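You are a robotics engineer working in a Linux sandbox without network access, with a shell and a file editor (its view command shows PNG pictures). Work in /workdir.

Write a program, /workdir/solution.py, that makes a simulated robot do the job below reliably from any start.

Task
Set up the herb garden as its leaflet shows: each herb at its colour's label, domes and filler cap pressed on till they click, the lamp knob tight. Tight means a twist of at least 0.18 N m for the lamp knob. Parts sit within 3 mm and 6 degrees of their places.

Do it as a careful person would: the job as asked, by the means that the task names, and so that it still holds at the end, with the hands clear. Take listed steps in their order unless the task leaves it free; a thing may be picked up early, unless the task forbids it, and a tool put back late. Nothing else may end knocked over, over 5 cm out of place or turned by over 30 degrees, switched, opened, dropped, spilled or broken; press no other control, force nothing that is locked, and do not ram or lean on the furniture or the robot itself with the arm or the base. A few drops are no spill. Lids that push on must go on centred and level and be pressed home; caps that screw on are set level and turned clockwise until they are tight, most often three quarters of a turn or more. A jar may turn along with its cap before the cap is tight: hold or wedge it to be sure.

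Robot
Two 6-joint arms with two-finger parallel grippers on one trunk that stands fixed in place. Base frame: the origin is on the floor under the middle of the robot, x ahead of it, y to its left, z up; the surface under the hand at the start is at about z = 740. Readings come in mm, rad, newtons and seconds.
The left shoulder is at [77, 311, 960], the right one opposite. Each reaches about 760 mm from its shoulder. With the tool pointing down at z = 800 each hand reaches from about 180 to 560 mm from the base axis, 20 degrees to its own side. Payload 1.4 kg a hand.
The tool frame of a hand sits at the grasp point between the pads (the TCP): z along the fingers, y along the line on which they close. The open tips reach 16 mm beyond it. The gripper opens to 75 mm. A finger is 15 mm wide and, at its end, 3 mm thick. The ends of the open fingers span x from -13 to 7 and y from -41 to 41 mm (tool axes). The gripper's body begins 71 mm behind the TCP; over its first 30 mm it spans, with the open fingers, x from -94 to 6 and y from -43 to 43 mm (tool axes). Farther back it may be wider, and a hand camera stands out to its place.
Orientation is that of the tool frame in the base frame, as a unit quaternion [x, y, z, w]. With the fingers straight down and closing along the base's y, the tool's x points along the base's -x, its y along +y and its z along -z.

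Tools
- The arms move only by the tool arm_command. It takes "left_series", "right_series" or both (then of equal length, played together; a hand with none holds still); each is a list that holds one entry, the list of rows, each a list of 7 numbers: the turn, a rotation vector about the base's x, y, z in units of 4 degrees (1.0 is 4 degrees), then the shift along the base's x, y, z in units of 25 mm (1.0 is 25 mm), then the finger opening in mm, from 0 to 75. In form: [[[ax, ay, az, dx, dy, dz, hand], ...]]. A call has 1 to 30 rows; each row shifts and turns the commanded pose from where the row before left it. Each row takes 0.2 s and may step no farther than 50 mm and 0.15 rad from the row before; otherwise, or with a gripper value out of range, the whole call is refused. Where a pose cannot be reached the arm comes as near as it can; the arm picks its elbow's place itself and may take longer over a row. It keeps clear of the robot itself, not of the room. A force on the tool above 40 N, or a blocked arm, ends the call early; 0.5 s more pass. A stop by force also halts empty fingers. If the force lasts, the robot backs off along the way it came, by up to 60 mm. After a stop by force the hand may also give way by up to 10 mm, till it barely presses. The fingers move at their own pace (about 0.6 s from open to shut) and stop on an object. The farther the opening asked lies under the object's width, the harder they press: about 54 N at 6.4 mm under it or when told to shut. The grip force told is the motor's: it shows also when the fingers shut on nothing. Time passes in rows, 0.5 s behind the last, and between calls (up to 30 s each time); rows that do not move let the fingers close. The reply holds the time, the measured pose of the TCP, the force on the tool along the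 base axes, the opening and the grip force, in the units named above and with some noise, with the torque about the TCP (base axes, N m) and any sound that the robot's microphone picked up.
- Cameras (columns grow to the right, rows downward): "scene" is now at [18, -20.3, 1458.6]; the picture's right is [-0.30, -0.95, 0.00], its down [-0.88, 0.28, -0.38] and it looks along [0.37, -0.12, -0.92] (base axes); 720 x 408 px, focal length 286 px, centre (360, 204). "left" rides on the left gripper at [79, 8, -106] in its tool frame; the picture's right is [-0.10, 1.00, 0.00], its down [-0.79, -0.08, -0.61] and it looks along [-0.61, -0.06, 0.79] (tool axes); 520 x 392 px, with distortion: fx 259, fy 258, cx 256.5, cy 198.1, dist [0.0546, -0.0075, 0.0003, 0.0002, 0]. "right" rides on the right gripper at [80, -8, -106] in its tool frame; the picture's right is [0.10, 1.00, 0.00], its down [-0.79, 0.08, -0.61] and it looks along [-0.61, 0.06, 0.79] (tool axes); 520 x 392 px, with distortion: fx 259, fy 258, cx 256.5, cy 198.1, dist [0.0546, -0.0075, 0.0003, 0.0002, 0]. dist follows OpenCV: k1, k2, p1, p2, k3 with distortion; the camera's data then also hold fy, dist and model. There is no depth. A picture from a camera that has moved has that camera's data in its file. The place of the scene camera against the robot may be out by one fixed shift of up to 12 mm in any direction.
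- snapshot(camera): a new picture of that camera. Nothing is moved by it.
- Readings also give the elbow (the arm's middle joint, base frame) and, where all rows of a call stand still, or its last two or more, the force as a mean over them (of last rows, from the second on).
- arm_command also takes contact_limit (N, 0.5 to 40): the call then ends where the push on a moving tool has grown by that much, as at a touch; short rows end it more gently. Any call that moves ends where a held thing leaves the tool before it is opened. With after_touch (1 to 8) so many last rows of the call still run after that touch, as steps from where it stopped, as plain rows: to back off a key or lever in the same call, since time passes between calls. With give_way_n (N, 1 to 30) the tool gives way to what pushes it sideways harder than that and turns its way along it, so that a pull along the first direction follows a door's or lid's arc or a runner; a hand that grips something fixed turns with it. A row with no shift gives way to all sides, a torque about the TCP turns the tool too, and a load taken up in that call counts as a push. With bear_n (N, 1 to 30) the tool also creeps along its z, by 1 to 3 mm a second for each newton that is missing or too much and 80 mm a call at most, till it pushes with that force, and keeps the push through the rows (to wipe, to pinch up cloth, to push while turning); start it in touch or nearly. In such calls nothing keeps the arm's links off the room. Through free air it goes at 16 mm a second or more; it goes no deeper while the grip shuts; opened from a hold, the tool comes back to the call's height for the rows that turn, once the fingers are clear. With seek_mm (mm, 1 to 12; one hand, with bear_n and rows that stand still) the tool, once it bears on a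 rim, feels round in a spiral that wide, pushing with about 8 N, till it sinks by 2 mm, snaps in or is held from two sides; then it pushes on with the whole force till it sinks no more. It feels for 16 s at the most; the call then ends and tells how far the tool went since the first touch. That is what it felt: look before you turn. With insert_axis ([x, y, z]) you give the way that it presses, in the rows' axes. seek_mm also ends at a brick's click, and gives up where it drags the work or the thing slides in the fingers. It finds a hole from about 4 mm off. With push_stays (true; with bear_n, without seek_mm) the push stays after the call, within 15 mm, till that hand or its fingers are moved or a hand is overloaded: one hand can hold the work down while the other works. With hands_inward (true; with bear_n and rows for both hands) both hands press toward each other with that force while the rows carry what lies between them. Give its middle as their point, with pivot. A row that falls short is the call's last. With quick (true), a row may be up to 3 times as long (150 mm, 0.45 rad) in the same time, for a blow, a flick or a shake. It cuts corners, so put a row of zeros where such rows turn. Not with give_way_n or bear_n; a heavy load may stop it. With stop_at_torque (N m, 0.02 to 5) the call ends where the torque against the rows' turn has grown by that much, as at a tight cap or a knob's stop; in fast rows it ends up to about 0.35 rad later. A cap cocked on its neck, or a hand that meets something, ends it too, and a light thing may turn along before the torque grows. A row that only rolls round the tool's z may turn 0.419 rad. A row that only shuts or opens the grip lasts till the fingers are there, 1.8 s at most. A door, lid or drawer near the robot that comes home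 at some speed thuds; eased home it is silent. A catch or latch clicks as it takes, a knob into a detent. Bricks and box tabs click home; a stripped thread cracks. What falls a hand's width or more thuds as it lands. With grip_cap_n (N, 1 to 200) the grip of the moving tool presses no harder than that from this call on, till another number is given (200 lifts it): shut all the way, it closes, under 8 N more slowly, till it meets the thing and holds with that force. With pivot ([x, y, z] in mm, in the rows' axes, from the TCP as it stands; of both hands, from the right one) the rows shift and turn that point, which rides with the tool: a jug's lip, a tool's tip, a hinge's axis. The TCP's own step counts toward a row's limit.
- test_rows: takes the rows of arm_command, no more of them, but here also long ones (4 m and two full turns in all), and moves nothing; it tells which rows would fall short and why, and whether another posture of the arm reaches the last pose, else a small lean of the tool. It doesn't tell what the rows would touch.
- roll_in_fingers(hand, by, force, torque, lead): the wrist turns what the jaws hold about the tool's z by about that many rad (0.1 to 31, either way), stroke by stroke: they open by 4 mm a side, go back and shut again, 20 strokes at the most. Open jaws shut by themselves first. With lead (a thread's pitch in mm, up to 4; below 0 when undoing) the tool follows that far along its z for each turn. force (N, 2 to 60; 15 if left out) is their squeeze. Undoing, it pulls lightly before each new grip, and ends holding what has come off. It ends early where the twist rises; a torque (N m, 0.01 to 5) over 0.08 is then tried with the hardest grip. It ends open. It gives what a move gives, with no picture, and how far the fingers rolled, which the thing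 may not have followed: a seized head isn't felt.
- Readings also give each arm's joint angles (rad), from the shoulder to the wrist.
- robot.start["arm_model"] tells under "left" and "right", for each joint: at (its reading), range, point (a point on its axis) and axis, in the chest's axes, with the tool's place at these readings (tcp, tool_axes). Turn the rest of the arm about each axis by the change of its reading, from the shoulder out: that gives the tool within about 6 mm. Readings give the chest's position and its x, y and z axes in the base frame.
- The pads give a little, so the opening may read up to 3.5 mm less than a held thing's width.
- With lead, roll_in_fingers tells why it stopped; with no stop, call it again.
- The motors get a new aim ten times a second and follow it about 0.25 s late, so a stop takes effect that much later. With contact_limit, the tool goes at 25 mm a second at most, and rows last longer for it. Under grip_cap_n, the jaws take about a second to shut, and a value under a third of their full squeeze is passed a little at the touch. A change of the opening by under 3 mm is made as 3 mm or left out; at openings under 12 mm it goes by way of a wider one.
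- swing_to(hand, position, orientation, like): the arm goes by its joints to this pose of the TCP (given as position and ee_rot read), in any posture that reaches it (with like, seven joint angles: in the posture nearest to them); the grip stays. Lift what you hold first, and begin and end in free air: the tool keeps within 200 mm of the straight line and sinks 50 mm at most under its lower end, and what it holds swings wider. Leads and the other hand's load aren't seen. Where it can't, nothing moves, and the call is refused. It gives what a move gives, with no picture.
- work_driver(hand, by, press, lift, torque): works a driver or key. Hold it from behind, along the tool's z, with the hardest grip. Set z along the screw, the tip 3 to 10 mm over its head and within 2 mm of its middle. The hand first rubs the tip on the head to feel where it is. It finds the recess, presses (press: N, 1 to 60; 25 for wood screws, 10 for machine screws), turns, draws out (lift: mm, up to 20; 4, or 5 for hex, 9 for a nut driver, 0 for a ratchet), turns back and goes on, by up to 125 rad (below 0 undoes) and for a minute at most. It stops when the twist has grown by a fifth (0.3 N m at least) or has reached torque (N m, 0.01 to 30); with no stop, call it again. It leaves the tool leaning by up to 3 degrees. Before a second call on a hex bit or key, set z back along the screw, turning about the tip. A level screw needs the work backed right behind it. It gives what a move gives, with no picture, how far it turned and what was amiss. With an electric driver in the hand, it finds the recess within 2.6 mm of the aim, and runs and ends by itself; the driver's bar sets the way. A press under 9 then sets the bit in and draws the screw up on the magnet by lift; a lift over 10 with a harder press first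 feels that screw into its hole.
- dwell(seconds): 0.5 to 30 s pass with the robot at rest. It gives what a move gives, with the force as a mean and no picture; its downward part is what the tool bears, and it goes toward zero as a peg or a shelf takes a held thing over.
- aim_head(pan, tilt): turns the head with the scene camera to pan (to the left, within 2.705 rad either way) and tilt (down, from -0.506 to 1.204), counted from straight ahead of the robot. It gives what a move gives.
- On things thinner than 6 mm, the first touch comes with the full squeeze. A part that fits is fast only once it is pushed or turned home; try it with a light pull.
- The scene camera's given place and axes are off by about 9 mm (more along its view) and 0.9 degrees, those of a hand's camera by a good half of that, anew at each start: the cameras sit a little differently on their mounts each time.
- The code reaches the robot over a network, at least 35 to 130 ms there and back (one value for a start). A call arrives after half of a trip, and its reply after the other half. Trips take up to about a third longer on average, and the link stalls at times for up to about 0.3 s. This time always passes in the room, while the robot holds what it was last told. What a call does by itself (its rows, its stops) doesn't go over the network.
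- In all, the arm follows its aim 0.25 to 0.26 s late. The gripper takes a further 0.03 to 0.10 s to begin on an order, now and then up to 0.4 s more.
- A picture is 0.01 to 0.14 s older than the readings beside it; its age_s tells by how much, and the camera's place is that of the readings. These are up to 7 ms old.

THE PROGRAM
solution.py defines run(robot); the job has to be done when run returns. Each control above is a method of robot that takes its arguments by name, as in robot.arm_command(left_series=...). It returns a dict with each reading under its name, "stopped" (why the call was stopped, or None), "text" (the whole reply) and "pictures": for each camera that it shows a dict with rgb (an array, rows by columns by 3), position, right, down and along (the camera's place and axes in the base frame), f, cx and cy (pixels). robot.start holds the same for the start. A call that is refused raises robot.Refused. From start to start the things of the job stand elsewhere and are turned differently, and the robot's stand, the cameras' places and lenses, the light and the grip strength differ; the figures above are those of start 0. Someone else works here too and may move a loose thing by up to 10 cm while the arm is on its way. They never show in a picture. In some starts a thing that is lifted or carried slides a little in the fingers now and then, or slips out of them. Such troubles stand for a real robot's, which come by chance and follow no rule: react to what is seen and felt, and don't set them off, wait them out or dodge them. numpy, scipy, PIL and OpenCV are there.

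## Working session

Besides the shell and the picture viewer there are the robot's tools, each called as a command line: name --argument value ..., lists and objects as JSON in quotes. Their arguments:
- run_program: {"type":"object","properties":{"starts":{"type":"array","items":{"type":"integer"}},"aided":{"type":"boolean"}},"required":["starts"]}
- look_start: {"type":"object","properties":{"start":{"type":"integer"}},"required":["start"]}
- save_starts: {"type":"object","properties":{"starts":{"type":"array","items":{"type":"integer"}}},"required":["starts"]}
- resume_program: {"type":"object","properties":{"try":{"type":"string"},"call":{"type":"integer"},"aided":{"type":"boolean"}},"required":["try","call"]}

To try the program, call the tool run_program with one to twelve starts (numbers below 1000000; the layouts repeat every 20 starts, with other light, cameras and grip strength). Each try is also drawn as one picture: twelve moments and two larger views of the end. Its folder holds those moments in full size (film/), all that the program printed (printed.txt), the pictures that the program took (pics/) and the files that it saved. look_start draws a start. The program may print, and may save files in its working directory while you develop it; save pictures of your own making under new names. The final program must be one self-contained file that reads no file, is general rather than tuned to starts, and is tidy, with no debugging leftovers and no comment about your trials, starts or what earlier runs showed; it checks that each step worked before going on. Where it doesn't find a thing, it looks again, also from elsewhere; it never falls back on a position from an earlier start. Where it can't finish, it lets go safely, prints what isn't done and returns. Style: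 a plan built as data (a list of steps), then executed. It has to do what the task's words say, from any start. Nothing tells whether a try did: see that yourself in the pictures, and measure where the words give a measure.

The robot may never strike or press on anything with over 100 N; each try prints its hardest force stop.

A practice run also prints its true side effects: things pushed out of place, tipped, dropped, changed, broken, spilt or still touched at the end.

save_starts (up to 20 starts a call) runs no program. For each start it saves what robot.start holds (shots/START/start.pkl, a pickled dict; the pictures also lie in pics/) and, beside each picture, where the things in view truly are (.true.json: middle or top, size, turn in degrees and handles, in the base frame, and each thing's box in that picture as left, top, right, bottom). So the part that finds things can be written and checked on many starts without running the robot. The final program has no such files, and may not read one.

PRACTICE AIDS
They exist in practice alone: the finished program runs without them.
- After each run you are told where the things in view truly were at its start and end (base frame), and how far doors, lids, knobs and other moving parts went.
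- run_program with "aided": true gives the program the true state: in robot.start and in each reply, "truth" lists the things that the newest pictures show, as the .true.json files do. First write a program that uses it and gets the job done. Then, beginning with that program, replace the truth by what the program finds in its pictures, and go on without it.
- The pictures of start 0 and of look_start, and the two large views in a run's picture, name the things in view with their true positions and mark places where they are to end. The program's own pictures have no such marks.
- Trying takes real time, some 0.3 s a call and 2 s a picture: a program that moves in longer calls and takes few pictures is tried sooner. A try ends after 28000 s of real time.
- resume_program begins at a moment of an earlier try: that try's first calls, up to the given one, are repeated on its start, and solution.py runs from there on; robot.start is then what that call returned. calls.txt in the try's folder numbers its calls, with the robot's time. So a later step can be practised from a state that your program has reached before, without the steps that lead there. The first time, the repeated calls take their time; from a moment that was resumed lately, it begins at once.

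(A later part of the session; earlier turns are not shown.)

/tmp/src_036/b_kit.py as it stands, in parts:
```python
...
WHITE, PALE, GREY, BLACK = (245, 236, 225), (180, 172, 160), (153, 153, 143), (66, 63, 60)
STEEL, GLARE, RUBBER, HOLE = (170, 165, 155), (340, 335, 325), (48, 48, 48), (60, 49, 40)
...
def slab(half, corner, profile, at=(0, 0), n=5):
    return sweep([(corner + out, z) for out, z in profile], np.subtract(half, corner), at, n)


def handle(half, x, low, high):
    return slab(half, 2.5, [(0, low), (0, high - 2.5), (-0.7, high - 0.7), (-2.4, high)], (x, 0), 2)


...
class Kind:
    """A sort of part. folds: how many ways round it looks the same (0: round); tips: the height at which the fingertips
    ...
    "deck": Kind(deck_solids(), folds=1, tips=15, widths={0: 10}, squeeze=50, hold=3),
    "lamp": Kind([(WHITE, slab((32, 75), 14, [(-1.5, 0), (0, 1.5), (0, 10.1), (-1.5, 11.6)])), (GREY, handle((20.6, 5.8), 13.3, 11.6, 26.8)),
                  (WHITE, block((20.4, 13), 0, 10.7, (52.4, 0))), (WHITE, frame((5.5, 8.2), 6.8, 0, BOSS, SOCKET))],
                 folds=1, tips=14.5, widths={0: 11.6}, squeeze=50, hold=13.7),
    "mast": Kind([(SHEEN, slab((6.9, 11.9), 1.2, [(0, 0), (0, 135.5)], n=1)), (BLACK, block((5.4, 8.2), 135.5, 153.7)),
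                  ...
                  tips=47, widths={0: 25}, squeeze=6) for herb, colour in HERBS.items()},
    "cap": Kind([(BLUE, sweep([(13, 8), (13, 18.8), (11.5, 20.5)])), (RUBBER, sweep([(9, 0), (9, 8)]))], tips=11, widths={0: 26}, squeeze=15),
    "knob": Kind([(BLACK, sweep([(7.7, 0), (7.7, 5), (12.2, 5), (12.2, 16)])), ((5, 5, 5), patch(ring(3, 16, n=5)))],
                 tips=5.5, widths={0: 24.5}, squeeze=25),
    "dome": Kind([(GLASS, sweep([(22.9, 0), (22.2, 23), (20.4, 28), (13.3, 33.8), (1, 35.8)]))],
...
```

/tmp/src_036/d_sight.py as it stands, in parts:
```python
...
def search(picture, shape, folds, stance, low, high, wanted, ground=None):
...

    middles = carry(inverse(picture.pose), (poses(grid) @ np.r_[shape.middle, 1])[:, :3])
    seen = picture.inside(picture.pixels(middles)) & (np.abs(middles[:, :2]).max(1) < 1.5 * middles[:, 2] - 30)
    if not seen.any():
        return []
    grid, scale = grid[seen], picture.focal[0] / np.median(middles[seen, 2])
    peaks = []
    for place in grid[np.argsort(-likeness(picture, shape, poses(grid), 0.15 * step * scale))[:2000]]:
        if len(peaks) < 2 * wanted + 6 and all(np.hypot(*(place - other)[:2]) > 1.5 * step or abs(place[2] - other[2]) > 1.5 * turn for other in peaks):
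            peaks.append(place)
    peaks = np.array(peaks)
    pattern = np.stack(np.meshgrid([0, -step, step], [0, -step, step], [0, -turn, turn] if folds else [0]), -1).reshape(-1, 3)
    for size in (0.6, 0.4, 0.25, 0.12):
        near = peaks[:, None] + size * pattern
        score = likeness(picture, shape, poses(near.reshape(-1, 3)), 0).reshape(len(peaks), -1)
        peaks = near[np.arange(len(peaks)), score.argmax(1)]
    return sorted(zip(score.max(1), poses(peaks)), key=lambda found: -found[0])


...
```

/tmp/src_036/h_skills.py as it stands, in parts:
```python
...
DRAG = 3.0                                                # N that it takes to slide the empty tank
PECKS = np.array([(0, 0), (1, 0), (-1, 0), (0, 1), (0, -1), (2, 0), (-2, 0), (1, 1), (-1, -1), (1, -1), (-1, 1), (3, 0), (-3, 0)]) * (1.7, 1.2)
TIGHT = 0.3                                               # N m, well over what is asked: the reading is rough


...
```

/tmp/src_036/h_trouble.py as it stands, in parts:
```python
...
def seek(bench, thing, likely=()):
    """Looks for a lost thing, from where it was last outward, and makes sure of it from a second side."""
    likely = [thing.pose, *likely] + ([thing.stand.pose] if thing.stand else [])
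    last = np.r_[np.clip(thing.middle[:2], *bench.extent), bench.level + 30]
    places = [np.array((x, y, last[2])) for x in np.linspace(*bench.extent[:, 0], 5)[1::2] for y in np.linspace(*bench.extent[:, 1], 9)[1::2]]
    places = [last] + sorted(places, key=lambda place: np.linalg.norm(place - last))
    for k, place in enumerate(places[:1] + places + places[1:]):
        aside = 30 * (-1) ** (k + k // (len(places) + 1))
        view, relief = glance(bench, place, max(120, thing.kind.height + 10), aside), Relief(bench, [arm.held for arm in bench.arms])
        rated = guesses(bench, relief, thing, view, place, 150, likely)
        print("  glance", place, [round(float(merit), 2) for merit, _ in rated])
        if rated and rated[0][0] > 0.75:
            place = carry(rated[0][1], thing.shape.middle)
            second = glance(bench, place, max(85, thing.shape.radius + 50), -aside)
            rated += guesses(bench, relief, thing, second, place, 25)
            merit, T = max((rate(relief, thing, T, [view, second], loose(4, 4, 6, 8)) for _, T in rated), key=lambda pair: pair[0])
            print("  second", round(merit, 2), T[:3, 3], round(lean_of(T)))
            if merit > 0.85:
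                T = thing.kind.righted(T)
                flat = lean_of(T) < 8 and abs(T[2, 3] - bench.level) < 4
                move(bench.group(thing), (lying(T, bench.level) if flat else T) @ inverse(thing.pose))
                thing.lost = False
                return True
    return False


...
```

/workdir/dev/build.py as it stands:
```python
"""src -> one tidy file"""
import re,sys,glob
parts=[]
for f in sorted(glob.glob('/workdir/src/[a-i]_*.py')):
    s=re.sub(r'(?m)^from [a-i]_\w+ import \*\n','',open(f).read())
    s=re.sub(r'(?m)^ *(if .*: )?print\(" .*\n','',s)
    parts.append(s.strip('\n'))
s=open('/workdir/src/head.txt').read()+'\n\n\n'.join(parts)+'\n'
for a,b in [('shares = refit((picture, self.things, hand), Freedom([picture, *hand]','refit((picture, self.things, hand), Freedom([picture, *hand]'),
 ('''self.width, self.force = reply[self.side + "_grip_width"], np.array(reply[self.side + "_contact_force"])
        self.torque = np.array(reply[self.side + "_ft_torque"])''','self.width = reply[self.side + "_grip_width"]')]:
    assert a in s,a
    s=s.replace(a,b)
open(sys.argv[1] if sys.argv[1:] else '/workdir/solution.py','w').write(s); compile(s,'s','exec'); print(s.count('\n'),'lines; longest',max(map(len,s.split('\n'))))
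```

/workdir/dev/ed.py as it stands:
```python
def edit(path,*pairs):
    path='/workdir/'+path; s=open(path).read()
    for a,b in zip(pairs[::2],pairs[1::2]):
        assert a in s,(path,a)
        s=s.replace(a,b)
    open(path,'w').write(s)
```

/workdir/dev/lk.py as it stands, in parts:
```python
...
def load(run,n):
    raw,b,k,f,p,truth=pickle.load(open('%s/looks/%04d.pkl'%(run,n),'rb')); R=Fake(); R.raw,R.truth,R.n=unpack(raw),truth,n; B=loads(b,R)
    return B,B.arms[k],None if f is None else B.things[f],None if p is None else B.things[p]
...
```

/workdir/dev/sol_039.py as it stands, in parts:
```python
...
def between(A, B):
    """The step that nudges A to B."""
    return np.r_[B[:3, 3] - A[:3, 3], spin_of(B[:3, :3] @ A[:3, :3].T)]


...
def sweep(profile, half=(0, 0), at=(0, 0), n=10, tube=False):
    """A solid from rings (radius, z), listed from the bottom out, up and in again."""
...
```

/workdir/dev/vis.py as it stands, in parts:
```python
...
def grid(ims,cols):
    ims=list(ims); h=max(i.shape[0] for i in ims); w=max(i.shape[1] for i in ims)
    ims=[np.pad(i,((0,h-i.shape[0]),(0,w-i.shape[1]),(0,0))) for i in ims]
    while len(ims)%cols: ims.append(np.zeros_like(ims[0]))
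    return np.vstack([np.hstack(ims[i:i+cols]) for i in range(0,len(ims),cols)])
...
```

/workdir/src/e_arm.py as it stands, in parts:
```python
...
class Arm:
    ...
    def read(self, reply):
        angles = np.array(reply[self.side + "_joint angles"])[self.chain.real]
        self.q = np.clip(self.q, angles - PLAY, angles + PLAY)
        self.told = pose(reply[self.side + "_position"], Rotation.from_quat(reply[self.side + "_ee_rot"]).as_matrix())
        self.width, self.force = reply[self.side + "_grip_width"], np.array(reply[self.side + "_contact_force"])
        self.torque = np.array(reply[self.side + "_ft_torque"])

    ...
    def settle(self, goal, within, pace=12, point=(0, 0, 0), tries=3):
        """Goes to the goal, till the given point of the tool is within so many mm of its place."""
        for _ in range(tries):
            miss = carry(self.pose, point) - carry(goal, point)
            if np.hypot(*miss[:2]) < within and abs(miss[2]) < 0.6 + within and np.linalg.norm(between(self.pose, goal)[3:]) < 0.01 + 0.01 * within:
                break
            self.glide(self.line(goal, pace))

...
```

```bash
cd /workdir/dev; python - <<'EOF'
from ed import edit
edit('src/b_kit.py',
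'''    "lamp": Kind([(WHITE, slab((32, 75), 14, [(-1.5, 0), (0, 1.5), (0, 10.1), (-1.5, 11.6)])), (GREY, handle((20.6, 5.8), 13.3, 11.6, 26.8)),
''','''    "lamp": Kind([(WHITE, slab((32, 75), 14, [(-1.5, 0), (0, 1.5), (0, 10.1), (-1.5, 11.6)])),
                  (GREY, handle((20.6, 5.8), 13.3, 11.6, 26.8)),
''',
'''(RUBBER, sweep([(9, 0), (9, 8)]))], tips=11, widths={0: 26}, squeeze=15),
''','''(RUBBER, sweep([(9, 0), (9, 8)]))],
                tips=11, widths={0: 26}, squeeze=15),
''')
edit('src/d_sight.py',
'''        if len(peaks) < 2 * wanted + 6 and all(np.hypot(*(place - other)[:2]) > 1.5 * step or abs(place[2] - other[2]) > 1.5 * turn for other in peaks):
''','''        if len(peaks) < 2 * wanted + 6 and all(np.hypot(*(place - other)[:2]) > 1.5 * step or abs(place[2] - other[2]) > 1.5 * turn
                                               for other in peaks):
''')
edit('src/e_arm.py',
'''            if np.hypot(*miss[:2]) < within and abs(miss[2]) < 0.6 + within and np.linalg.norm(between(self.pose, goal)[3:]) < 0.01 + 0.01 * within:
''','''            if (np.hypot(*miss[:2]) < within and abs(miss[2]) < 0.6 + within
                    and np.linalg.norm(between(self.pose, goal)[3:]) < 0.01 + 0.01 * within):
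''')
edit('src/h_skills.py',
'''(1, 1), (-1, -1), (1, -1), (-1, 1), (3, 0), (-3, 0)]) * (1.7, 1.2)
''','''(1, 1), (-1, -1), (1, -1), (-1, 1),
                  (3, 0), (-3, 0)]) * (1.7, 1.2)
''')
edit('src/h_trouble.py',
'''[1::2] for y in np.linspace(*bench.extent[:, 1], 9)[1::2]]
''','''[1::2]
              for y in np.linspace(*bench.extent[:, 1], 9)[1::2]]
''')
EOF
cd /workdir; grep -n -A3 'after a trouble$' src/h_trouble.py | head; python dev/build.py dev/sol_040.py; python - <<'EOF'
import ast
a=ast.dump(ast.parse(open('/workdir/dev/sol_039.py').read())); b=ast.dump(ast.parse(open('/workdir/dev/sol_040.py').read()))
print(a==b)
EOF
diff dev/sol_036.py dev/sol_039.py; grep -n 'print(\|open(\|truth' dev/sol_040.py
```

```text
3:# ---------------------------------------------------------------- after a trouble
4-
5-
6-def glance(bench, place, height, aside):
1978 lines; longest 139
True
900c900,901
<         play = np.minimum(q - self.chain.low, self.chain.high - q).min(-1)
---
>         early = 2 * (self.ideal.rest - self.chain.rest)   # a joint whose zero is out meets one of its stops early
>         play = np.minimum(q - self.chain.low + np.minimum(early, 0), self.chain.high - np.maximum(early, 0) - q).min(-1)
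1969:            print(f"{words}: {trouble}")
1978:    print("not done: " + "; ".join(undone) if undone else "the herb garden is set up")
```

```bash
cd /workdir; python - <<'EOF'
p='/workdir/src/h_trouble.py'
s=open(p).read()
s=s.replace("after a trouble\n\n\ndef glance","after a trouble\n\ndef glance")
open(p,'w').write(s)
EOF
python dev/build.py; cp solution.py dev/sol_040.py; python - <<'EOF'
import ast
a=ast.dump(ast.parse(open('/workdir/dev/sol_039.py').read())); b=ast.dump(ast.parse(open('/workdir/solution.py').read()))
print(a==b)
EOF
md5sum solution.py
```

```text
1977 lines; longest 139
True
961e10db2fa2384f6030562ff88a5279  solution.py
```

run_program --starts '[56,57,58,59,60,61,62,63,64,65,66,67]' --aided false

```text
start 56: the program ran to its end; ended at 1376 s after 777 calls; force stops 0; side effects: none; picture: runs/040_start56/film.png
truly, at the start (base frame, mm): water pump middle [510.0, 265.0, 771.0], turned -90.0 degrees; pump filter middle [510.0, 191.0, 766.0], turned -90.0 degrees; grow deck middle [393.0, -40.0, 763.0], turned -90.0 degrees; grow basket middle [434.0, 265.0, 773.0], turned -90.0 degrees; basil plug middle [357.0, 118.0, 777.0], turned -90.0 degrees; grow basket middle [434.0, 191.0, 773.0], turned -90.0 degrees; dill plug middle [417.0, 118.0, 777.0], turned -90.0 degrees; grow basket middle [362.0, 265.0, 773.0], turned -90.0 degrees; thyme plug middle [477.0, 118.0, 777.0], turned -90.0 degrees; grow basket middle [362.0, 191.0, 773.0], turned -90.0 degrees; chive plug middle [537.0, 118.0, 777.0], turned -90.0 degrees; lamp mast middle [617.0, 125.0, 833.0], turned -90.0 degrees; grow lamp middle [570.0, -280.0, 762.0], turned -90.0 degrees; filler cap middle [582.0, 265.0, 759.0], turned -90.0 degrees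; grow dome middle [360.0, -215.0, 767.0], turned -90.0 degrees; grow dome middle [360.0, -297.0, 767.0], turned -90.0 degrees
truly, at the end (base frame, mm): grow deck middle [559.0, -35.0, 814.0], turned -89.0 degrees; grow basket middle [533.0, 17.0, 798.0], turned -118.0 degrees; basil plug middle [594.0, 17.0, 806.0], turned -90.0 degrees; grow basket middle [595.0, -87.0, 798.0], turned -102.0 degrees; grow basket middle [534.0, -87.0, 798.0], turned -124.0 degrees; thyme plug middle [532.0, 16.0, 806.0], turned -85.0 degrees; grow basket middle [594.0, 17.0, 798.0], turned -90.0 degrees; chive plug middle [534.0, -87.0, 806.0], turned -100.0 degrees; lamp mast middle [644.0, -34.0, 845.0], turned -89.0 degrees; grow lamp middle [591.0, -35.0, 910.0], turned -89.0 degrees; filler cap middle [515.0, -36.0, 814.0], turned -119.0 degrees; grow dome middle [594.0, 17.0, 833.0], turned -89.0 degrees; grow dome middle [534.0, -87.0, 833.0], turned -74.0 degrees; grow dome middle [533.0, 17.0, 833.0], turned -60.0 degrees; lamp knob middle [642.0, -34.0, 924.0], turned -125.0 degrees; dryer ball middle [597.0, 395.0, 772.0], turned -90.0 degrees
herb at its label: the chive has slipped out of the fingers
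knob onto its screw: the knob is not where it was
the herb garden is set up

start 57: the program ran to its end; ended at 1207 s after 725 calls; force stops 0; side effects: none; picture: runs/040_start57/film.png
truly, at the start (base frame, mm): water pump middle [510.0, 265.0, 771.0], turned -90.0 degrees; pump filter middle [510.0, 191.0, 766.0], turned -90.0 degrees; grow deck middle [393.0, -40.0, 763.0], turned -90.0 degrees; grow basket middle [434.0, 265.0, 773.0], turned -90.0 degrees; basil plug middle [357.0, 118.0, 777.0], turned -90.0 degrees; grow basket middle [434.0, 191.0, 773.0], turned -90.0 degrees; dill plug middle [417.0, 118.0, 777.0], turned -90.0 degrees; grow basket middle [362.0, 265.0, 773.0], turned -90.0 degrees; thyme plug middle [477.0, 118.0, 777.0], turned -90.0 degrees; grow basket middle [362.0, 191.0, 773.0], turned -90.0 degrees; chive plug middle [537.0, 118.0, 777.0], turned -90.0 degrees; lamp mast middle [617.0, 125.0, 833.0], turned -90.0 degrees; grow lamp middle [570.0, -280.0, 762.0], turned -90.0 degrees; filler cap middle [582.0, 265.0, 759.0], turned -90.0 degrees; grow dome middle [360.0, -215.0, 767.0], turned -90.0 degrees; grow dome middle [360.0, -297.0, 767.0], turned -90.0 degrees
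truly, at the end (base frame, mm): grow deck middle [548.0, -35.0, 814.0], turned -89.0 degrees; grow basket middle [522.0, 17.0, 798.0], turned -104.0 degrees; basil plug middle [583.0, 17.0, 806.0], turned -91.0 degrees; grow basket middle [584.0, -87.0, 798.0], turned -107.0 degrees; grow basket middle [522.0, -88.0, 798.0], turned -118.0 degrees; thyme plug middle [522.0, 17.0, 806.0], turned -90.0 degrees; grow basket middle [583.0, 17.0, 798.0], turned -90.0 degrees; chive plug middle [522.0, -87.0, 806.0], turned -44.0 degrees; lamp mast middle [631.0, -35.0, 845.0], turned -89.0 degrees; grow lamp middle [578.0, -35.0, 910.0], turned -90.0 degrees; filler cap middle [504.0, -36.0, 814.0], turned -104.0 degrees; grow dome middle [583.0, 17.0, 833.0], turned -90.0 degrees; grow dome middle [522.0, -88.0, 833.0], turned -73.0 degrees; grow dome middle [584.0, -87.0, 833.0], turned -74.0 degrees; grow dome middle [522.0, 17.0, 833.0], turned -59.0 degrees; lamp knob middle [630.0, -35.0, 924.0], turned -146.0 degrees
the herb garden is set up

start 58: the program ran to its end; ended at 1267 s after 762 calls; force stops 0; side effects: none; picture: runs/040_start58/film.png
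truly, at the start (base frame, mm): water pump middle [510.0, 265.0, 771.0], turned -90.0 degrees; pump filter middle [510.0, 191.0, 766.0], turned -90.0 degrees; grow deck middle [393.0, -40.0, 763.0], turned -90.0 degrees; grow basket middle [434.0, 265.0, 773.0], turned -90.0 degrees; basil plug middle [357.0, 118.0, 777.0], turned -90.0 degrees; grow basket middle [434.0, 191.0, 773.0], turned -90.0 degrees; dill plug middle [417.0, 118.0, 777.0], turned -90.0 degrees; grow basket middle [362.0, 265.0, 773.0], turned -90.0 degrees; thyme plug middle [477.0, 118.0, 777.0], turned -90.0 degrees; grow basket middle [362.0, 191.0, 773.0], turned -90.0 degrees; chive plug middle [537.0, 118.0, 777.0], turned -90.0 degrees; lamp mast middle [617.0, 125.0, 833.0], turned -90.0 degrees; grow lamp middle [570.0, -280.0, 762.0], turned -90.0 degrees; filler cap middle [582.0, 265.0, 759.0], turned -90.0 degrees; grow dome middle [360.0, -215.0, 767.0], turned -90.0 degrees; grow dome middle [360.0, -297.0, 767.0], turned -90.0 degrees
truly, at the end (base frame, mm): grow deck middle [574.0, -36.0, 814.0], turned -89.0 degrees; grow basket middle [547.0, 15.0, 798.0], turned -105.0 degrees; basil plug middle [609.0, 16.0, 806.0], turned -89.0 degrees; grow basket middle [611.0, -87.0, 798.0], turned -104.0 degrees; grow basket middle [549.0, -89.0, 798.0], turned -119.0 degrees; thyme plug middle [547.0, 15.0, 806.0], turned -89.0 degrees; grow basket middle [609.0, 16.0, 798.0], turned -88.0 degrees; chive plug middle [549.0, -88.0, 806.0], turned -119.0 degrees; lamp mast middle [657.0, -35.0, 845.0], turned -89.0 degrees; grow lamp middle [604.0, -36.0, 910.0], turned -89.0 degrees; filler cap middle [530.0, -37.0, 814.0], turned -103.0 degrees; grow dome middle [609.0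, 16.0, 833.0], turned -73.0 degrees; grow dome middle [549.0, -89.0, 833.0], turned -73.0 degrees; grow dome middle [611.0, -87.0, 833.0], turned -74.0 degrees; grow dome middle [547.0, 15.0, 833.0], turned -74.0 degrees; lamp knob middle [656.0, -35.0, 924.0], turned -138.0 degrees
lamp onto the mast: the lamp has slipped out of the fingers
the herb garden is set up

start 59: the program ran to its end; ended at 1215 s after 730 calls; force stops 0; side effects: none; picture: runs/040_start59/film.png
truly, at the start (base frame, mm): water pump middle [510.0, 265.0, 771.0], turned -90.0 degrees; pump filter middle [510.0, 191.0, 766.0], turned -90.0 degrees; grow deck middle [393.0, -40.0, 763.0], turned -90.0 degrees; grow basket middle [434.0, 265.0, 773.0], turned -90.0 degrees; basil plug middle [357.0, 118.0, 777.0], turned -90.0 degrees; grow basket middle [434.0, 191.0, 773.0], turned -90.0 degrees; dill plug middle [417.0, 118.0, 777.0], turned -90.0 degrees; grow basket middle [362.0, 265.0, 773.0], turned -90.0 degrees; thyme plug middle [477.0, 118.0, 777.0], turned -90.0 degrees; grow basket middle [362.0, 191.0, 773.0], turned -90.0 degrees; chive plug middle [537.0, 118.0, 777.0], turned -90.0 degrees; lamp mast middle [617.0, 125.0, 833.0], turned -90.0 degrees; grow lamp middle [570.0, -280.0, 762.0], turned -90.0 degrees; filler cap middle [582.0, 265.0, 759.0], turned -90.0 degrees; grow dome middle [360.0, -215.0, 767.0], turned -90.0 degrees; grow dome middle [360.0, -297.0, 767.0], turned -90.0 degrees
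truly, at the end (base frame, mm): grow deck middle [554.0, -35.0, 814.0], turned -90.0 degrees; grow basket middle [528.0, 17.0, 798.0], turned -100.0 degrees; basil plug middle [589.0, 17.0, 806.0], turned -101.0 degrees; grow basket middle [528.0, -87.0, 798.0], turned -120.0 degrees; thyme plug middle [528.0, 17.0, 806.0], turned -90.0 degrees; grow basket middle [589.0, 17.0, 798.0], turned -92.0 degrees; chive plug middle [528.0, -87.0, 806.0], turned -45.0 degrees; lamp mast middle [637.0, -34.0, 845.0], turned -90.0 degrees; grow lamp middle [584.0, -35.0, 910.0], turned -90.0 degrees; filler cap middle [510.0, -35.0, 814.0], turned -119.0 degrees; grow dome middle [589.0, 17.0, 833.0], turned -90.0 degrees; grow dome middle [528.0, -87.0, 833.0], turned -74.0 degrees; grow dome middle [528.0, 17.0, 833.0], turned -60.0 degrees; lamp knob middle [636.0, -34.0, 924.0], turned -119.0 degrees; dryer ball middle [597.0, 395.0, 772.0], turned -90.0 degrees; wooden tray middle [590.0, -480.0, 756.0], turned -90.0 degrees
the herb garden is set up

start 60: the program ran to its end; ended at 1282 s after 748 calls; force stops 0; side effects: none; picture: runs/040_start60/film.png
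truly, at the start (base frame, mm): water pump middle [510.0, 265.0, 771.0], turned -90.0 degrees; pump filter middle [510.0, 191.0, 766.0], turned -90.0 degrees; grow deck middle [393.0, -40.0, 763.0], turned -90.0 degrees; grow basket middle [434.0, 265.0, 773.0], turned -90.0 degrees; basil plug middle [357.0, 118.0, 777.0], turned -90.0 degrees; grow basket middle [434.0, 191.0, 773.0], turned -90.0 degrees; dill plug middle [417.0, 118.0, 777.0], turned -90.0 degrees; grow basket middle [362.0, 265.0, 773.0], turned -90.0 degrees; thyme plug middle [477.0, 118.0, 777.0], turned -90.0 degrees; grow basket middle [362.0, 191.0, 773.0], turned -90.0 degrees; chive plug middle [537.0, 118.0, 777.0], turned -90.0 degrees; lamp mast middle [617.0, 125.0, 833.0], turned -90.0 degrees; grow lamp middle [570.0, -280.0, 762.0], turned -90.0 degrees; filler cap middle [582.0, 265.0, 759.0], turned -90.0 degrees; grow dome middle [360.0, -215.0, 767.0], turned -90.0 degrees; grow dome middle [360.0, -297.0, 767.0], turned -90.0 degrees
truly, at the end (base frame, mm): grow deck middle [560.0, -35.0, 814.0], turned -88.0 degrees; grow basket middle [533.0, 17.0, 798.0], turned -122.0 degrees; basil plug middle [595.0, 18.0, 806.0], turned -85.0 degrees; grow basket middle [598.0, -85.0, 798.0], turned -104.0 degrees; grow basket middle [536.0, -87.0, 798.0], turned -120.0 degrees; thyme plug middle [533.0, 17.0, 806.0], turned -97.0 degrees; grow basket middle [595.0, 18.0, 798.0], turned -89.0 degrees; chive plug middle [536.0, -87.0, 806.0], turned -44.0 degrees; lamp mast middle [644.0, -32.0, 845.0], turned -88.0 degrees; grow lamp middle [591.0, -34.0, 910.0], turned -89.0 degrees; filler cap middle [516.0, -36.0, 814.0], turned -105.0 degrees; grow dome middle [595.0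, 18.0, 833.0], turned -89.0 degrees; grow dome middle [536.0, -87.0, 833.0], turned -74.0 degrees; grow dome middle [598.0, -85.0, 833.0], turned -74.0 degrees; grow dome middle [533.0, 17.0, 833.0], turned -60.0 degrees; lamp knob middle [643.0, -32.0, 924.0], turned -134.0 degrees
the herb garden is set up

start 61: the program ran to its end; ended at 1251 s after 753 calls; force stops 0; side effects: none; picture: runs/040_start61/film.png
truly, at the start (base frame, mm): water pump middle [510.0, 265.0, 771.0], turned -90.0 degrees; pump filter middle [510.0, 191.0, 766.0], turned -90.0 degrees; grow deck middle [393.0, -40.0, 763.0], turned -90.0 degrees; grow basket middle [434.0, 265.0, 773.0], turned -90.0 degrees; basil plug middle [357.0, 118.0, 777.0], turned -90.0 degrees; grow basket middle [434.0, 191.0, 773.0], turned -90.0 degrees; dill plug middle [417.0, 118.0, 777.0], turned -90.0 degrees; grow basket middle [362.0, 265.0, 773.0], turned -90.0 degrees; thyme plug middle [477.0, 118.0, 777.0], turned -90.0 degrees; grow basket middle [362.0, 191.0, 773.0], turned -90.0 degrees; chive plug middle [537.0, 118.0, 777.0], turned -90.0 degrees; lamp mast middle [617.0, 125.0, 833.0], turned -90.0 degrees; grow lamp middle [570.0, -280.0, 762.0], turned -90.0 degrees; filler cap middle [582.0, 265.0, 759.0], turned -90.0 degrees; grow dome middle [360.0, -215.0, 767.0], turned -90.0 degrees; grow dome middle [360.0, -297.0, 767.0], turned -90.0 degrees
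truly, at the end (base frame, mm): grow deck middle [572.0, -32.0, 814.0], turned -89.0 degrees; grow basket middle [545.0, 20.0, 798.0], turned -89.0 degrees; basil plug middle [607.0, 21.0, 806.0], turned -93.0 degrees; grow basket middle [546.0, -84.0, 798.0], turned -115.0 degrees; thyme plug middle [545.0, 20.0, 806.0], turned -90.0 degrees; grow basket middle [607.0, 20.0, 798.0], turned -68.0 degrees; chive plug middle [546.0, -84.0, 806.0], turned -43.0 degrees; lamp mast middle [655.0, -30.0, 845.0], turned -89.0 degrees; grow lamp middle [602.0, -31.0, 910.0], turned -89.0 degrees; filler cap middle [528.0, -32.0, 814.0], turned -111.0 degrees; grow dome middle [607.0, 20.0, 833.0], turned -90.0 degrees; grow dome middle [546.0, -84.0, 833.0], turned -75.0 degrees; grow dome middle [545.0, 20.0, 833.0], turned -59.0 degrees; lamp knob middle [654.0, -30.0, 924.0], turned -123.0 degrees; dryer ball middle [597.0, 395.0, 772.0], turned -90.0 degrees; wooden tray middle [590.0, -480.0, 756.0], turned -90.0 degrees
basket into the deck: the basket has slipped out of the fingers
the herb garden is set up

start 62: the program ran to its end; ended at 1396 s after 863 calls; force stops 0; side effects: none; picture: runs/040_start62/film.png
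truly, at the start (base frame, mm): water pump middle [510.0, 265.0, 771.0], turned -90.0 degrees; pump filter middle [510.0, 191.0, 766.0], turned -90.0 degrees; grow deck middle [393.0, -40.0, 763.0], turned -90.0 degrees; grow basket middle [434.0, 265.0, 773.0], turned -90.0 degrees; basil plug middle [357.0, 118.0, 777.0], turned -90.0 degrees; grow basket middle [434.0, 191.0, 773.0], turned -90.0 degrees; dill plug middle [417.0, 118.0, 777.0], turned -90.0 degrees; grow basket middle [362.0, 265.0, 773.0], turned -90.0 degrees; thyme plug middle [477.0, 118.0, 777.0], turned -90.0 degrees; grow basket middle [362.0, 191.0, 773.0], turned -90.0 degrees; chive plug middle [537.0, 118.0, 777.0], turned -90.0 degrees; lamp mast middle [617.0, 125.0, 833.0], turned -90.0 degrees; grow lamp middle [570.0, -280.0, 762.0], turned -90.0 degrees; filler cap middle [582.0, 265.0, 759.0], turned -90.0 degrees; grow dome middle [360.0, -215.0, 767.0], turned -90.0 degrees; grow dome middle [360.0, -297.0, 767.0], turned -90.0 degrees
truly, at the end (base frame, mm): grow deck middle [549.0, -35.0, 814.0], turned -90.0 degrees; grow basket middle [522.0, 17.0, 798.0], turned -105.0 degrees; basil plug middle [584.0, 17.0, 806.0], turned -80.0 degrees; grow basket middle [584.0, -87.0, 798.0], turned -105.0 degrees; grow basket middle [523.0, -87.0, 798.0], turned -118.0 degrees; thyme plug middle [522.0, 17.0, 806.0], turned -90.0 degrees; grow basket middle [584.0, 17.0, 798.0], turned -90.0 degrees; chive plug middle [523.0, -87.0, 806.0], turned -45.0 degrees; lamp mast middle [633.0, -35.0, 845.0], turned -90.0 degrees; grow lamp middle [580.0, -35.0, 910.0], turned -90.0 degrees; filler cap middle [505.0, -35.0, 814.0], turned -120.0 degrees; grow dome middle [584.0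, 17.0, 833.0], turned -94.0 degrees; grow dome middle [523.0, -87.0, 833.0], turned -75.0 degrees; grow dome middle [584.0, -87.0, 833.0], turned -75.0 degrees; grow dome middle [522.0, 17.0, 833.0], turned -60.0 degrees; lamp knob middle [631.0, -35.0, 924.0], turned -122.0 degrees
dome pressed on: the dome does not go in
the herb garden is set up

start 63: the program ran to its end; ended at 1215 s after 731 calls; force stops 0; side effects: none; picture: runs/040_start63/film.png
truly, at the start (base frame, mm): water pump middle [510.0, 265.0, 771.0], turned -90.0 degrees; pump filter middle [510.0, 191.0, 766.0], turned -90.0 degrees; grow deck middle [393.0, -40.0, 763.0], turned -90.0 degrees; grow basket middle [434.0, 265.0, 773.0], turned -90.0 degrees; basil plug middle [357.0, 118.0, 777.0], turned -90.0 degrees; grow basket middle [434.0, 191.0, 773.0], turned -90.0 degrees; dill plug middle [417.0, 118.0, 777.0], turned -90.0 degrees; grow basket middle [362.0, 265.0, 773.0], turned -90.0 degrees; thyme plug middle [477.0, 118.0, 777.0], turned -90.0 degrees; grow basket middle [362.0, 191.0, 773.0], turned -90.0 degrees; chive plug middle [537.0, 118.0, 777.0], turned -90.0 degrees; lamp mast middle [617.0, 125.0, 833.0], turned -90.0 degrees; grow lamp middle [570.0, -280.0, 762.0], turned -90.0 degrees; filler cap middle [582.0, 265.0, 759.0], turned -90.0 degrees; grow dome middle [360.0, -215.0, 767.0], turned -90.0 degrees; grow dome middle [360.0, -297.0, 767.0], turned -90.0 degrees
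truly, at the end (base frame, mm): grow deck middle [546.0, -34.0, 814.0], turned -88.0 degrees; grow basket middle [518.0, 17.0, 798.0], turned -119.0 degrees; basil plug middle [579.0, 18.0, 806.0], turned -88.0 degrees; grow basket middle [583.0, -85.0, 798.0], turned -119.0 degrees; grow basket middle [521.0, -87.0, 798.0], turned -119.0 degrees; thyme plug middle [517.0, 17.0, 806.0], turned -88.0 degrees; grow basket middle [580.0, 19.0, 798.0], turned -88.0 degrees; chive plug middle [521.0, -88.0, 806.0], turned -44.0 degrees; lamp mast middle [630.0, -32.0, 845.0], turned -88.0 degrees; grow lamp middle [576.0, -33.0, 910.0], turned -89.0 degrees; filler cap middle [502.0, -36.0, 814.0], turned -119.0 degrees; grow dome middle [580.0, 19.0, 833.0], turned -89.0 degrees; grow dome middle [521.0, -87.0, 833.0], turned -73.0 degrees; grow dome middle [583.0, -85.0, 833.0], turned -69.0 degrees; grow dome middle [518.0, 17.0, 833.0], turned -54.0 degrees; lamp knob middle [628.0, -32.0, 924.0], turned -118.0 degrees
the herb garden is set up

start 64: the program ran to its end; ended at 1312 s after 787 calls; force stops 0; side effects: none; picture: runs/040_start64/film.png
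truly, at the start (base frame, mm): water pump middle [510.0, 265.0, 771.0], turned -90.0 degrees; pump filter middle [510.0, 191.0, 766.0], turned -90.0 degrees; grow deck middle [393.0, -40.0, 763.0], turned -90.0 degrees; grow basket middle [434.0, 265.0, 773.0], turned -90.0 degrees; basil plug middle [357.0, 118.0, 777.0], turned -90.0 degrees; grow basket middle [434.0, 191.0, 773.0], turned -90.0 degrees; dill plug middle [417.0, 118.0, 777.0], turned -90.0 degrees; grow basket middle [362.0, 265.0, 773.0], turned -90.0 degrees; thyme plug middle [477.0, 118.0, 777.0], turned -90.0 degrees; grow basket middle [362.0, 191.0, 773.0], turned -90.0 degrees; chive plug middle [537.0, 118.0, 777.0], turned -90.0 degrees; lamp mast middle [617.0, 125.0, 833.0], turned -90.0 degrees; grow lamp middle [570.0, -280.0, 762.0], turned -90.0 degrees; filler cap middle [582.0, 265.0, 759.0], turned -90.0 degrees; grow dome middle [360.0, -215.0, 767.0], turned -90.0 degrees; grow dome middle [360.0, -297.0, 767.0], turned -90.0 degrees
truly, at the end (base frame, mm): grow deck middle [562.0, -33.0, 814.0], turned -89.0 degrees; grow basket middle [535.0, 18.0, 798.0], turned -105.0 degrees; basil plug middle [597.0, 19.0, 806.0], turned -83.0 degrees; grow basket middle [599.0, -84.0, 798.0], turned -105.0 degrees; grow basket middle [536.0, -85.0, 798.0], turned -120.0 degrees; thyme plug middle [536.0, 19.0, 806.0], turned -89.0 degrees; grow basket middle [596.0, 19.0, 798.0], turned -89.0 degrees; chive plug middle [537.0, -85.0, 806.0], turned -44.0 degrees; lamp mast middle [645.0, -31.0, 845.0], turned -89.0 degrees; grow lamp middle [592.0, -31.0, 910.0], turned -90.0 degrees; filler cap middle [518.0, -34.0, 814.0], turned -119.0 degrees; grow dome middle [596.0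, 19.0, 833.0], turned -89.0 degrees; grow dome middle [536.0, -85.0, 833.0], turned -74.0 degrees; grow dome middle [599.0, -84.0, 833.0], turned -74.0 degrees; grow dome middle [535.0, 18.0, 833.0], turned -60.0 degrees; lamp knob middle [644.0, -31.0, 924.0], turned -118.0 degrees
the herb garden is set up

start 65: the program ran to its end; ended at 1257 s after 740 calls; force stops 0; side effects: none; picture: runs/040_start65/film.png
truly, at the start (base frame, mm): water pump middle [510.0, 265.0, 771.0], turned -90.0 degrees; pump filter middle [510.0, 191.0, 766.0], turned -90.0 degrees; grow deck middle [393.0, -40.0, 763.0], turned -90.0 degrees; grow basket middle [434.0, 265.0, 773.0], turned -90.0 degrees; basil plug middle [357.0, 118.0, 777.0], turned -90.0 degrees; grow basket middle [434.0, 191.0, 773.0], turned -90.0 degrees; dill plug middle [417.0, 118.0, 777.0], turned -90.0 degrees; grow basket middle [362.0, 265.0, 773.0], turned -90.0 degrees; thyme plug middle [477.0, 118.0, 777.0], turned -90.0 degrees; grow basket middle [362.0, 191.0, 773.0], turned -90.0 degrees; chive plug middle [537.0, 118.0, 777.0], turned -90.0 degrees; lamp mast middle [617.0, 125.0, 833.0], turned -90.0 degrees; grow lamp middle [570.0, -280.0, 762.0], turned -90.0 degrees; filler cap middle [582.0, 265.0, 759.0], turned -90.0 degrees; grow dome middle [360.0, -215.0, 767.0], turned -90.0 degrees; grow dome middle [360.0, -297.0, 767.0], turned -90.0 degrees
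truly, at the end (base frame, mm): grow deck middle [563.0, -35.0, 814.0], turned -89.0 degrees; grow basket middle [535.0, 16.0, 798.0], turned -102.0 degrees; basil plug middle [597.0, 18.0, 806.0], turned -89.0 degrees; grow basket middle [599.0, -86.0, 798.0], turned -104.0 degrees; dill plug middle [599.0, -86.0, 806.0], turned -120.0 degrees; grow basket middle [537.0, -87.0, 798.0], turned -120.0 degrees; thyme plug middle [535.0, 16.0, 806.0], turned -85.0 degrees; grow basket middle [598.0, 18.0, 798.0], turned -91.0 degrees; chive plug middle [538.0, -87.0, 806.0], turned -44.0 degrees; lamp mast middle [646.0, -33.0, 845.0], turned -89.0 degrees; grow lamp middle [593.0, -34.0, 910.0], turned -89.0 degrees; filler cap middle [519.0, -36.0, 814.0], turned -104.0 degrees; grow dome middle [598.0, 18.0, 833.0], turned -90.0 degrees; grow dome middle [537.0, -87.0, 833.0], turned -74.0 degrees; grow dome middle [599.0, -86.0, 833.0], turned -74.0 degrees; grow dome middle [535.0, 16.0, 833.0], turned -74.0 degrees
the herb garden is set up

start 66: the program ran to its end; ended at 1266 s after 762 calls; force stops 0; side effects: none; picture: runs/040_start66/film.png
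truly, at the start (base frame, mm): water pump middle [510.0, 265.0, 771.0], turned -90.0 degrees; pump filter middle [510.0, 191.0, 766.0], turned -90.0 degrees; grow deck middle [393.0, -40.0, 763.0], turned -90.0 degrees; grow basket middle [434.0, 265.0, 773.0], turned -90.0 degrees; basil plug middle [357.0, 118.0, 777.0], turned -90.0 degrees; grow basket middle [434.0, 191.0, 773.0], turned -90.0 degrees; dill plug middle [417.0, 118.0, 777.0], turned -90.0 degrees; grow basket middle [362.0, 265.0, 773.0], turned -90.0 degrees; thyme plug middle [477.0, 118.0, 777.0], turned -90.0 degrees; grow basket middle [362.0, 191.0, 773.0], turned -90.0 degrees; chive plug middle [537.0, 118.0, 777.0], turned -90.0 degrees; lamp mast middle [617.0, 125.0, 833.0], turned -90.0 degrees; grow lamp middle [570.0, -280.0, 762.0], turned -90.0 degrees; filler cap middle [582.0, 265.0, 759.0], turned -90.0 degrees; grow dome middle [360.0, -215.0, 767.0], turned -90.0 degrees; grow dome middle [360.0, -297.0, 767.0], turned -90.0 degrees
truly, at the end (base frame, mm): grow deck middle [547.0, -33.0, 814.0], turned -88.0 degrees; grow basket middle [519.0, 17.0, 798.0], turned -120.0 degrees; basil plug middle [581.0, 20.0, 806.0], turned -89.0 degrees; grow basket middle [586.0, -84.0, 798.0], turned -102.0 degrees; grow basket middle [524.0, -87.0, 798.0], turned -119.0 degrees; thyme plug middle [519.0, 17.0, 806.0], turned -89.0 degrees; grow basket middle [581.0, 20.0, 798.0], turned -89.0 degrees; chive plug middle [524.0, -86.0, 806.0], turned -45.0 degrees; lamp mast middle [631.0, -30.0, 845.0], turned -87.0 degrees; grow lamp middle [578.0, -32.0, 910.0], turned -88.0 degrees; filler cap middle [503.0, -35.0, 814.0], turned -105.0 degrees; grow dome middle [581.0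, 20.0, 833.0], turned -74.0 degrees; grow dome middle [524.0, -87.0, 833.0], turned -73.0 degrees; grow dome middle [519.0, 17.0, 833.0], turned -73.0 degrees; lamp knob middle [629.0, -30.0, 924.0], turned -136.0 degrees; dryer ball middle [597.0, 395.0, 772.0], turned -90.0 degrees
the herb garden is set up

start 67: the program ran to its end; ended at 1253 s after 711 calls; force stops 0; side effects: none; picture: runs/040_start67/film.png
truly, at the start (base frame, mm): water pump middle [510.0, 265.0, 771.0], turned -90.0 degrees; pump filter middle [510.0, 191.0, 766.0], turned -90.0 degrees; grow deck middle [393.0, -40.0, 763.0], turned -90.0 degrees; grow basket middle [434.0, 265.0, 773.0], turned -90.0 degrees; basil plug middle [357.0, 118.0, 777.0], turned -90.0 degrees; grow basket middle [434.0, 191.0, 773.0], turned -90.0 degrees; dill plug middle [417.0, 118.0, 777.0], turned -90.0 degrees; grow basket middle [362.0, 265.0, 773.0], turned -90.0 degrees; thyme plug middle [477.0, 118.0, 777.0], turned -90.0 degrees; grow basket middle [362.0, 191.0, 773.0], turned -90.0 degrees; chive plug middle [537.0, 118.0, 777.0], turned -90.0 degrees; lamp mast middle [617.0, 125.0, 833.0], turned -90.0 degrees; grow lamp middle [570.0, -280.0, 762.0], turned -90.0 degrees; filler cap middle [582.0, 265.0, 759.0], turned -90.0 degrees; grow dome middle [360.0, -215.0, 767.0], turned -90.0 degrees; grow dome middle [360.0, -297.0, 767.0], turned -90.0 degrees
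truly, at the end (base frame, mm): grow deck middle [549.0, -34.0, 814.0], turned -89.0 degrees; grow basket middle [522.0, 18.0, 798.0], turned -92.0 degrees; basil plug middle [584.0, 19.0, 806.0], turned -86.0 degrees; grow basket middle [586.0, -85.0, 798.0], turned -105.0 degrees; grow basket middle [524.0, -86.0, 798.0], turned -120.0 degrees; thyme plug middle [522.0, 17.0, 806.0], turned -89.0 degrees; grow basket middle [584.0, 19.0, 798.0], turned -90.0 degrees; chive plug middle [524.0, -86.0, 806.0], turned -44.0 degrees; lamp mast middle [632.0, -32.0, 845.0], turned -89.0 degrees; grow lamp middle [579.0, -33.0, 910.0], turned -89.0 degrees; filler cap middle [505.0, -35.0, 814.0], turned -120.0 degrees; grow dome middle [584.0, 19.0, 833.0], turned -89.0 degrees; grow dome middle [524.0, -86.0, 833.0], turned -74.0 degrees; grow dome middle [586.0, -85.0, 833.0], turned -74.0 degrees; grow dome middle [522.0, 18.0, 833.0], turned -60.0 degrees; lamp knob middle [631.0, -32.0, 924.0], turned -128.0 degrees
the herb garden is set up
```

```bash
cd /workdir; cat dev/ends.py; ls runs/040_start56 runs/040_start56/film; for s in 56 57 58 59 60 61 62 63 64 65 66 67; do echo "== $s"; cat runs/040_start$s/printed.txt; done; head -5 runs/040_start56/calls.txt; tail -3 runs/040_start56/calls.txt
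```

```text
"""ends.py RUN : for each try, the left hand's last picture over the deck (the mast just placed), and the last knob picture"""
import sys,glob,json,cv2,numpy as np
from vis import grid
run=sys.argv[1]; ims=[]
num=lambda f:int(f.split('/')[-1].split('_')[0])
for d in sorted(glob.glob('/workdir/runs/%s_start*'%run),key=lambda s:int(s.split('start')[-1])):
    fs=sorted(glob.glob(d+'/pics/*_right.json')+glob.glob(d+'/pics/*_left.json'),key=num)
    J=[json.load(open(f)) for f in fs]
    P=np.array([j['position'] for j in J])
    k=[k for k in range(len(fs)) if k>0.65*len(fs) and P[k,2]>1030 and abs(P[k,1]+38)<60][0]
    k=[i for i in range(k) if abs(P[i,1]+38)<130 and P[i,0]<450][-int(sys.argv[2])]
    im=cv2.imread(fs[k][:-5]+'.png')[::-1,::-1].copy(); cv2.putText(im,d.split('start')[-1]+' '+fs[k].split('/')[-1][:-5],(5,20),0,0.6,(0,255,255),2); ims.append(im)
cv2.imwrite('/workdir/pics/m.png',grid(ims,4))
runs/040_start56:
calls.txt
film
film.png
pics
printed.txt
solution.py

runs/040_start56/film:
00_0s.png
01_41s.png
02_103s.png
03_157s.png
04_220s.png
05_306s.png
06_490s.png
07_676s.png
08_835s.png
09_979s.png
10_1205s.png
11_1376s.png
== 56
herb at its label: the chive has slipped out of the fingers
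knob onto its screw: the knob is not where it was
the herb garden is set up
== 57
the herb garden is set up
== 58
lamp onto the mast: the lamp has slipped out of the fingers
the herb garden is set up
== 59
the herb garden is set up
== 60
the herb garden is set up
== 61
basket into the deck: the basket has slipped out of the fingers
the herb garden is set up
== 62
dome pressed on: the dome does not go in
the herb garden is set up
== 63
the herb garden is set up
== 64
the herb garden is set up
== 65
the herb garden is set up
== 66
the herb garden is set up
== 67
the herb garden is set up
1 1.6 s arm_command
2 4.5 s arm_command
3 5.6 s aim_head
4 5.7 s snapshot
5 22.9 s arm_command
775 1368.0 s snapshot
776 1375.1 s arm_command
777 1375.9 s arm_command
```

View /workdir/runs/040_start65/film.png

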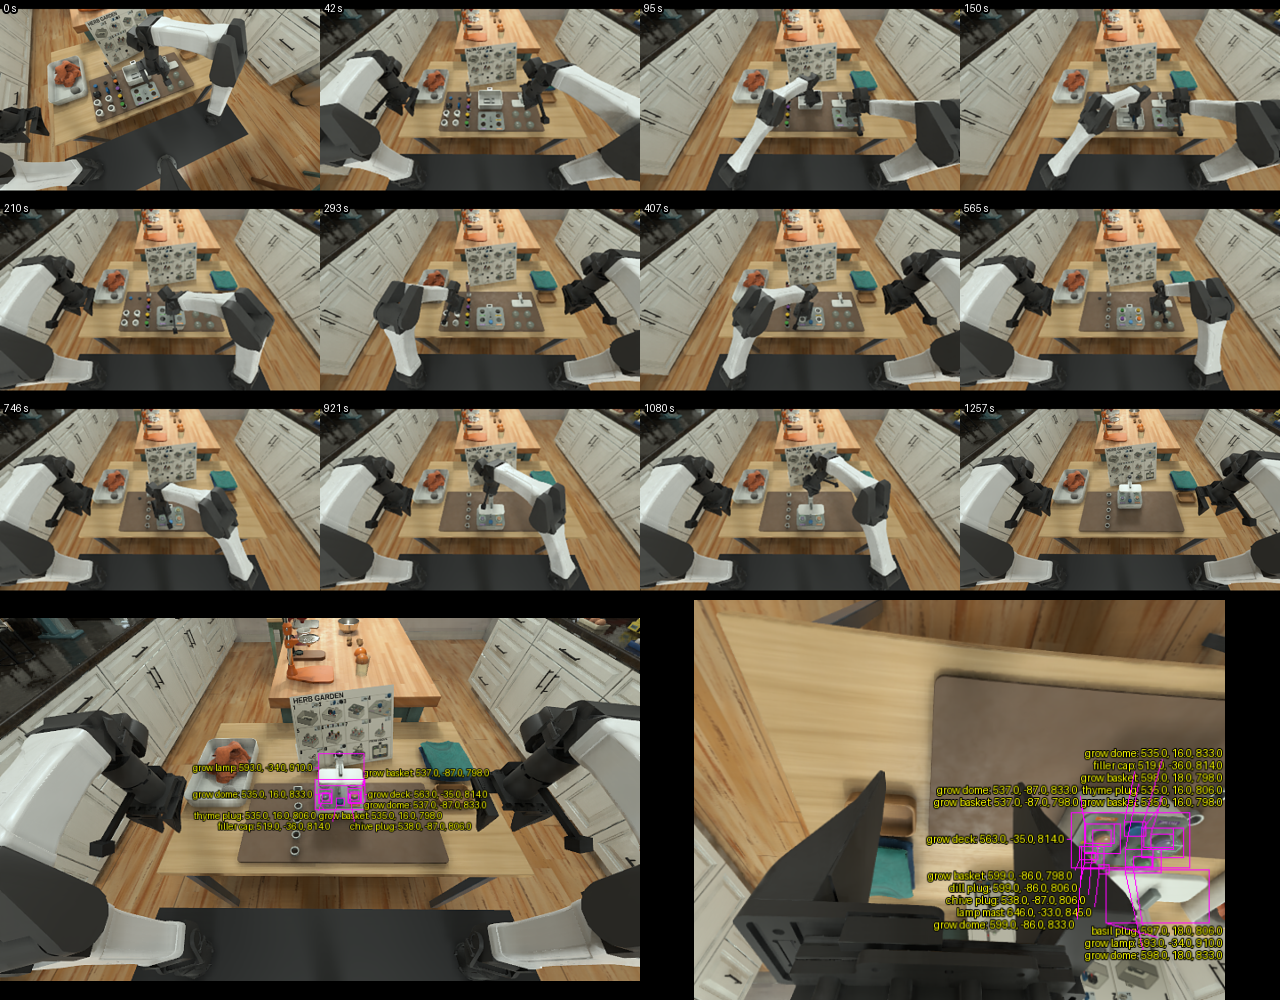

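```bash
cd /workdir/dev; python ends.py 040 5; cp ../pics/m.png ../pics/m040_domes.png; python - <<'EOF'
import glob,json,cv2,numpy as np
from vis import grid
num=lambda f:int(f.split('/')[-1].split('_')[0])
ims=[];ends=[]
for d in sorted(glob.glob('/workdir/runs/040_start*'),key=lambda s:int(s.split('start')[-1])):
    fs=sorted(glob.glob(d+'/pics/*_right.json')+glob.glob(d+'/pics/*_left.json'),key=num)
    P=np.array([json.load(open(f))['position'] for f in fs])
    k=[k for k in range(len(fs)) if P[k,2]>960][-1]
    im=cv2.imread(fs[k][:-5]+'.png')[::-1,::-1].copy(); cv2.putText(im,d.split('start')[-1]+' '+fs[k].split('/')[-1][:-5],(5,20),0,0.6,(0,255,255),2); ims.append(im)
    e=cv2.imread(sorted(glob.glob(d+'/film/*.png'))[-1]); h,w=e.shape[:2]
    c=cv2.resize(e[int(h*.36):int(h*.76),int(w*.35):int(w*.72)],None,fx=1.9,fy=1.9,interpolation=cv2.INTER_CUBIC); cv2.putText(c,d.split('start')[-1],(5,20),0,0.6,(0,255,255),2); ends.append(c)
cv2.imwrite('/workdir/pics/m040_knob.png',grid(ims,4)); cv2.imwrite('/workdir/pics/m040_end.png',grid(ends,4))
EOF
```

```text
(no output)
```

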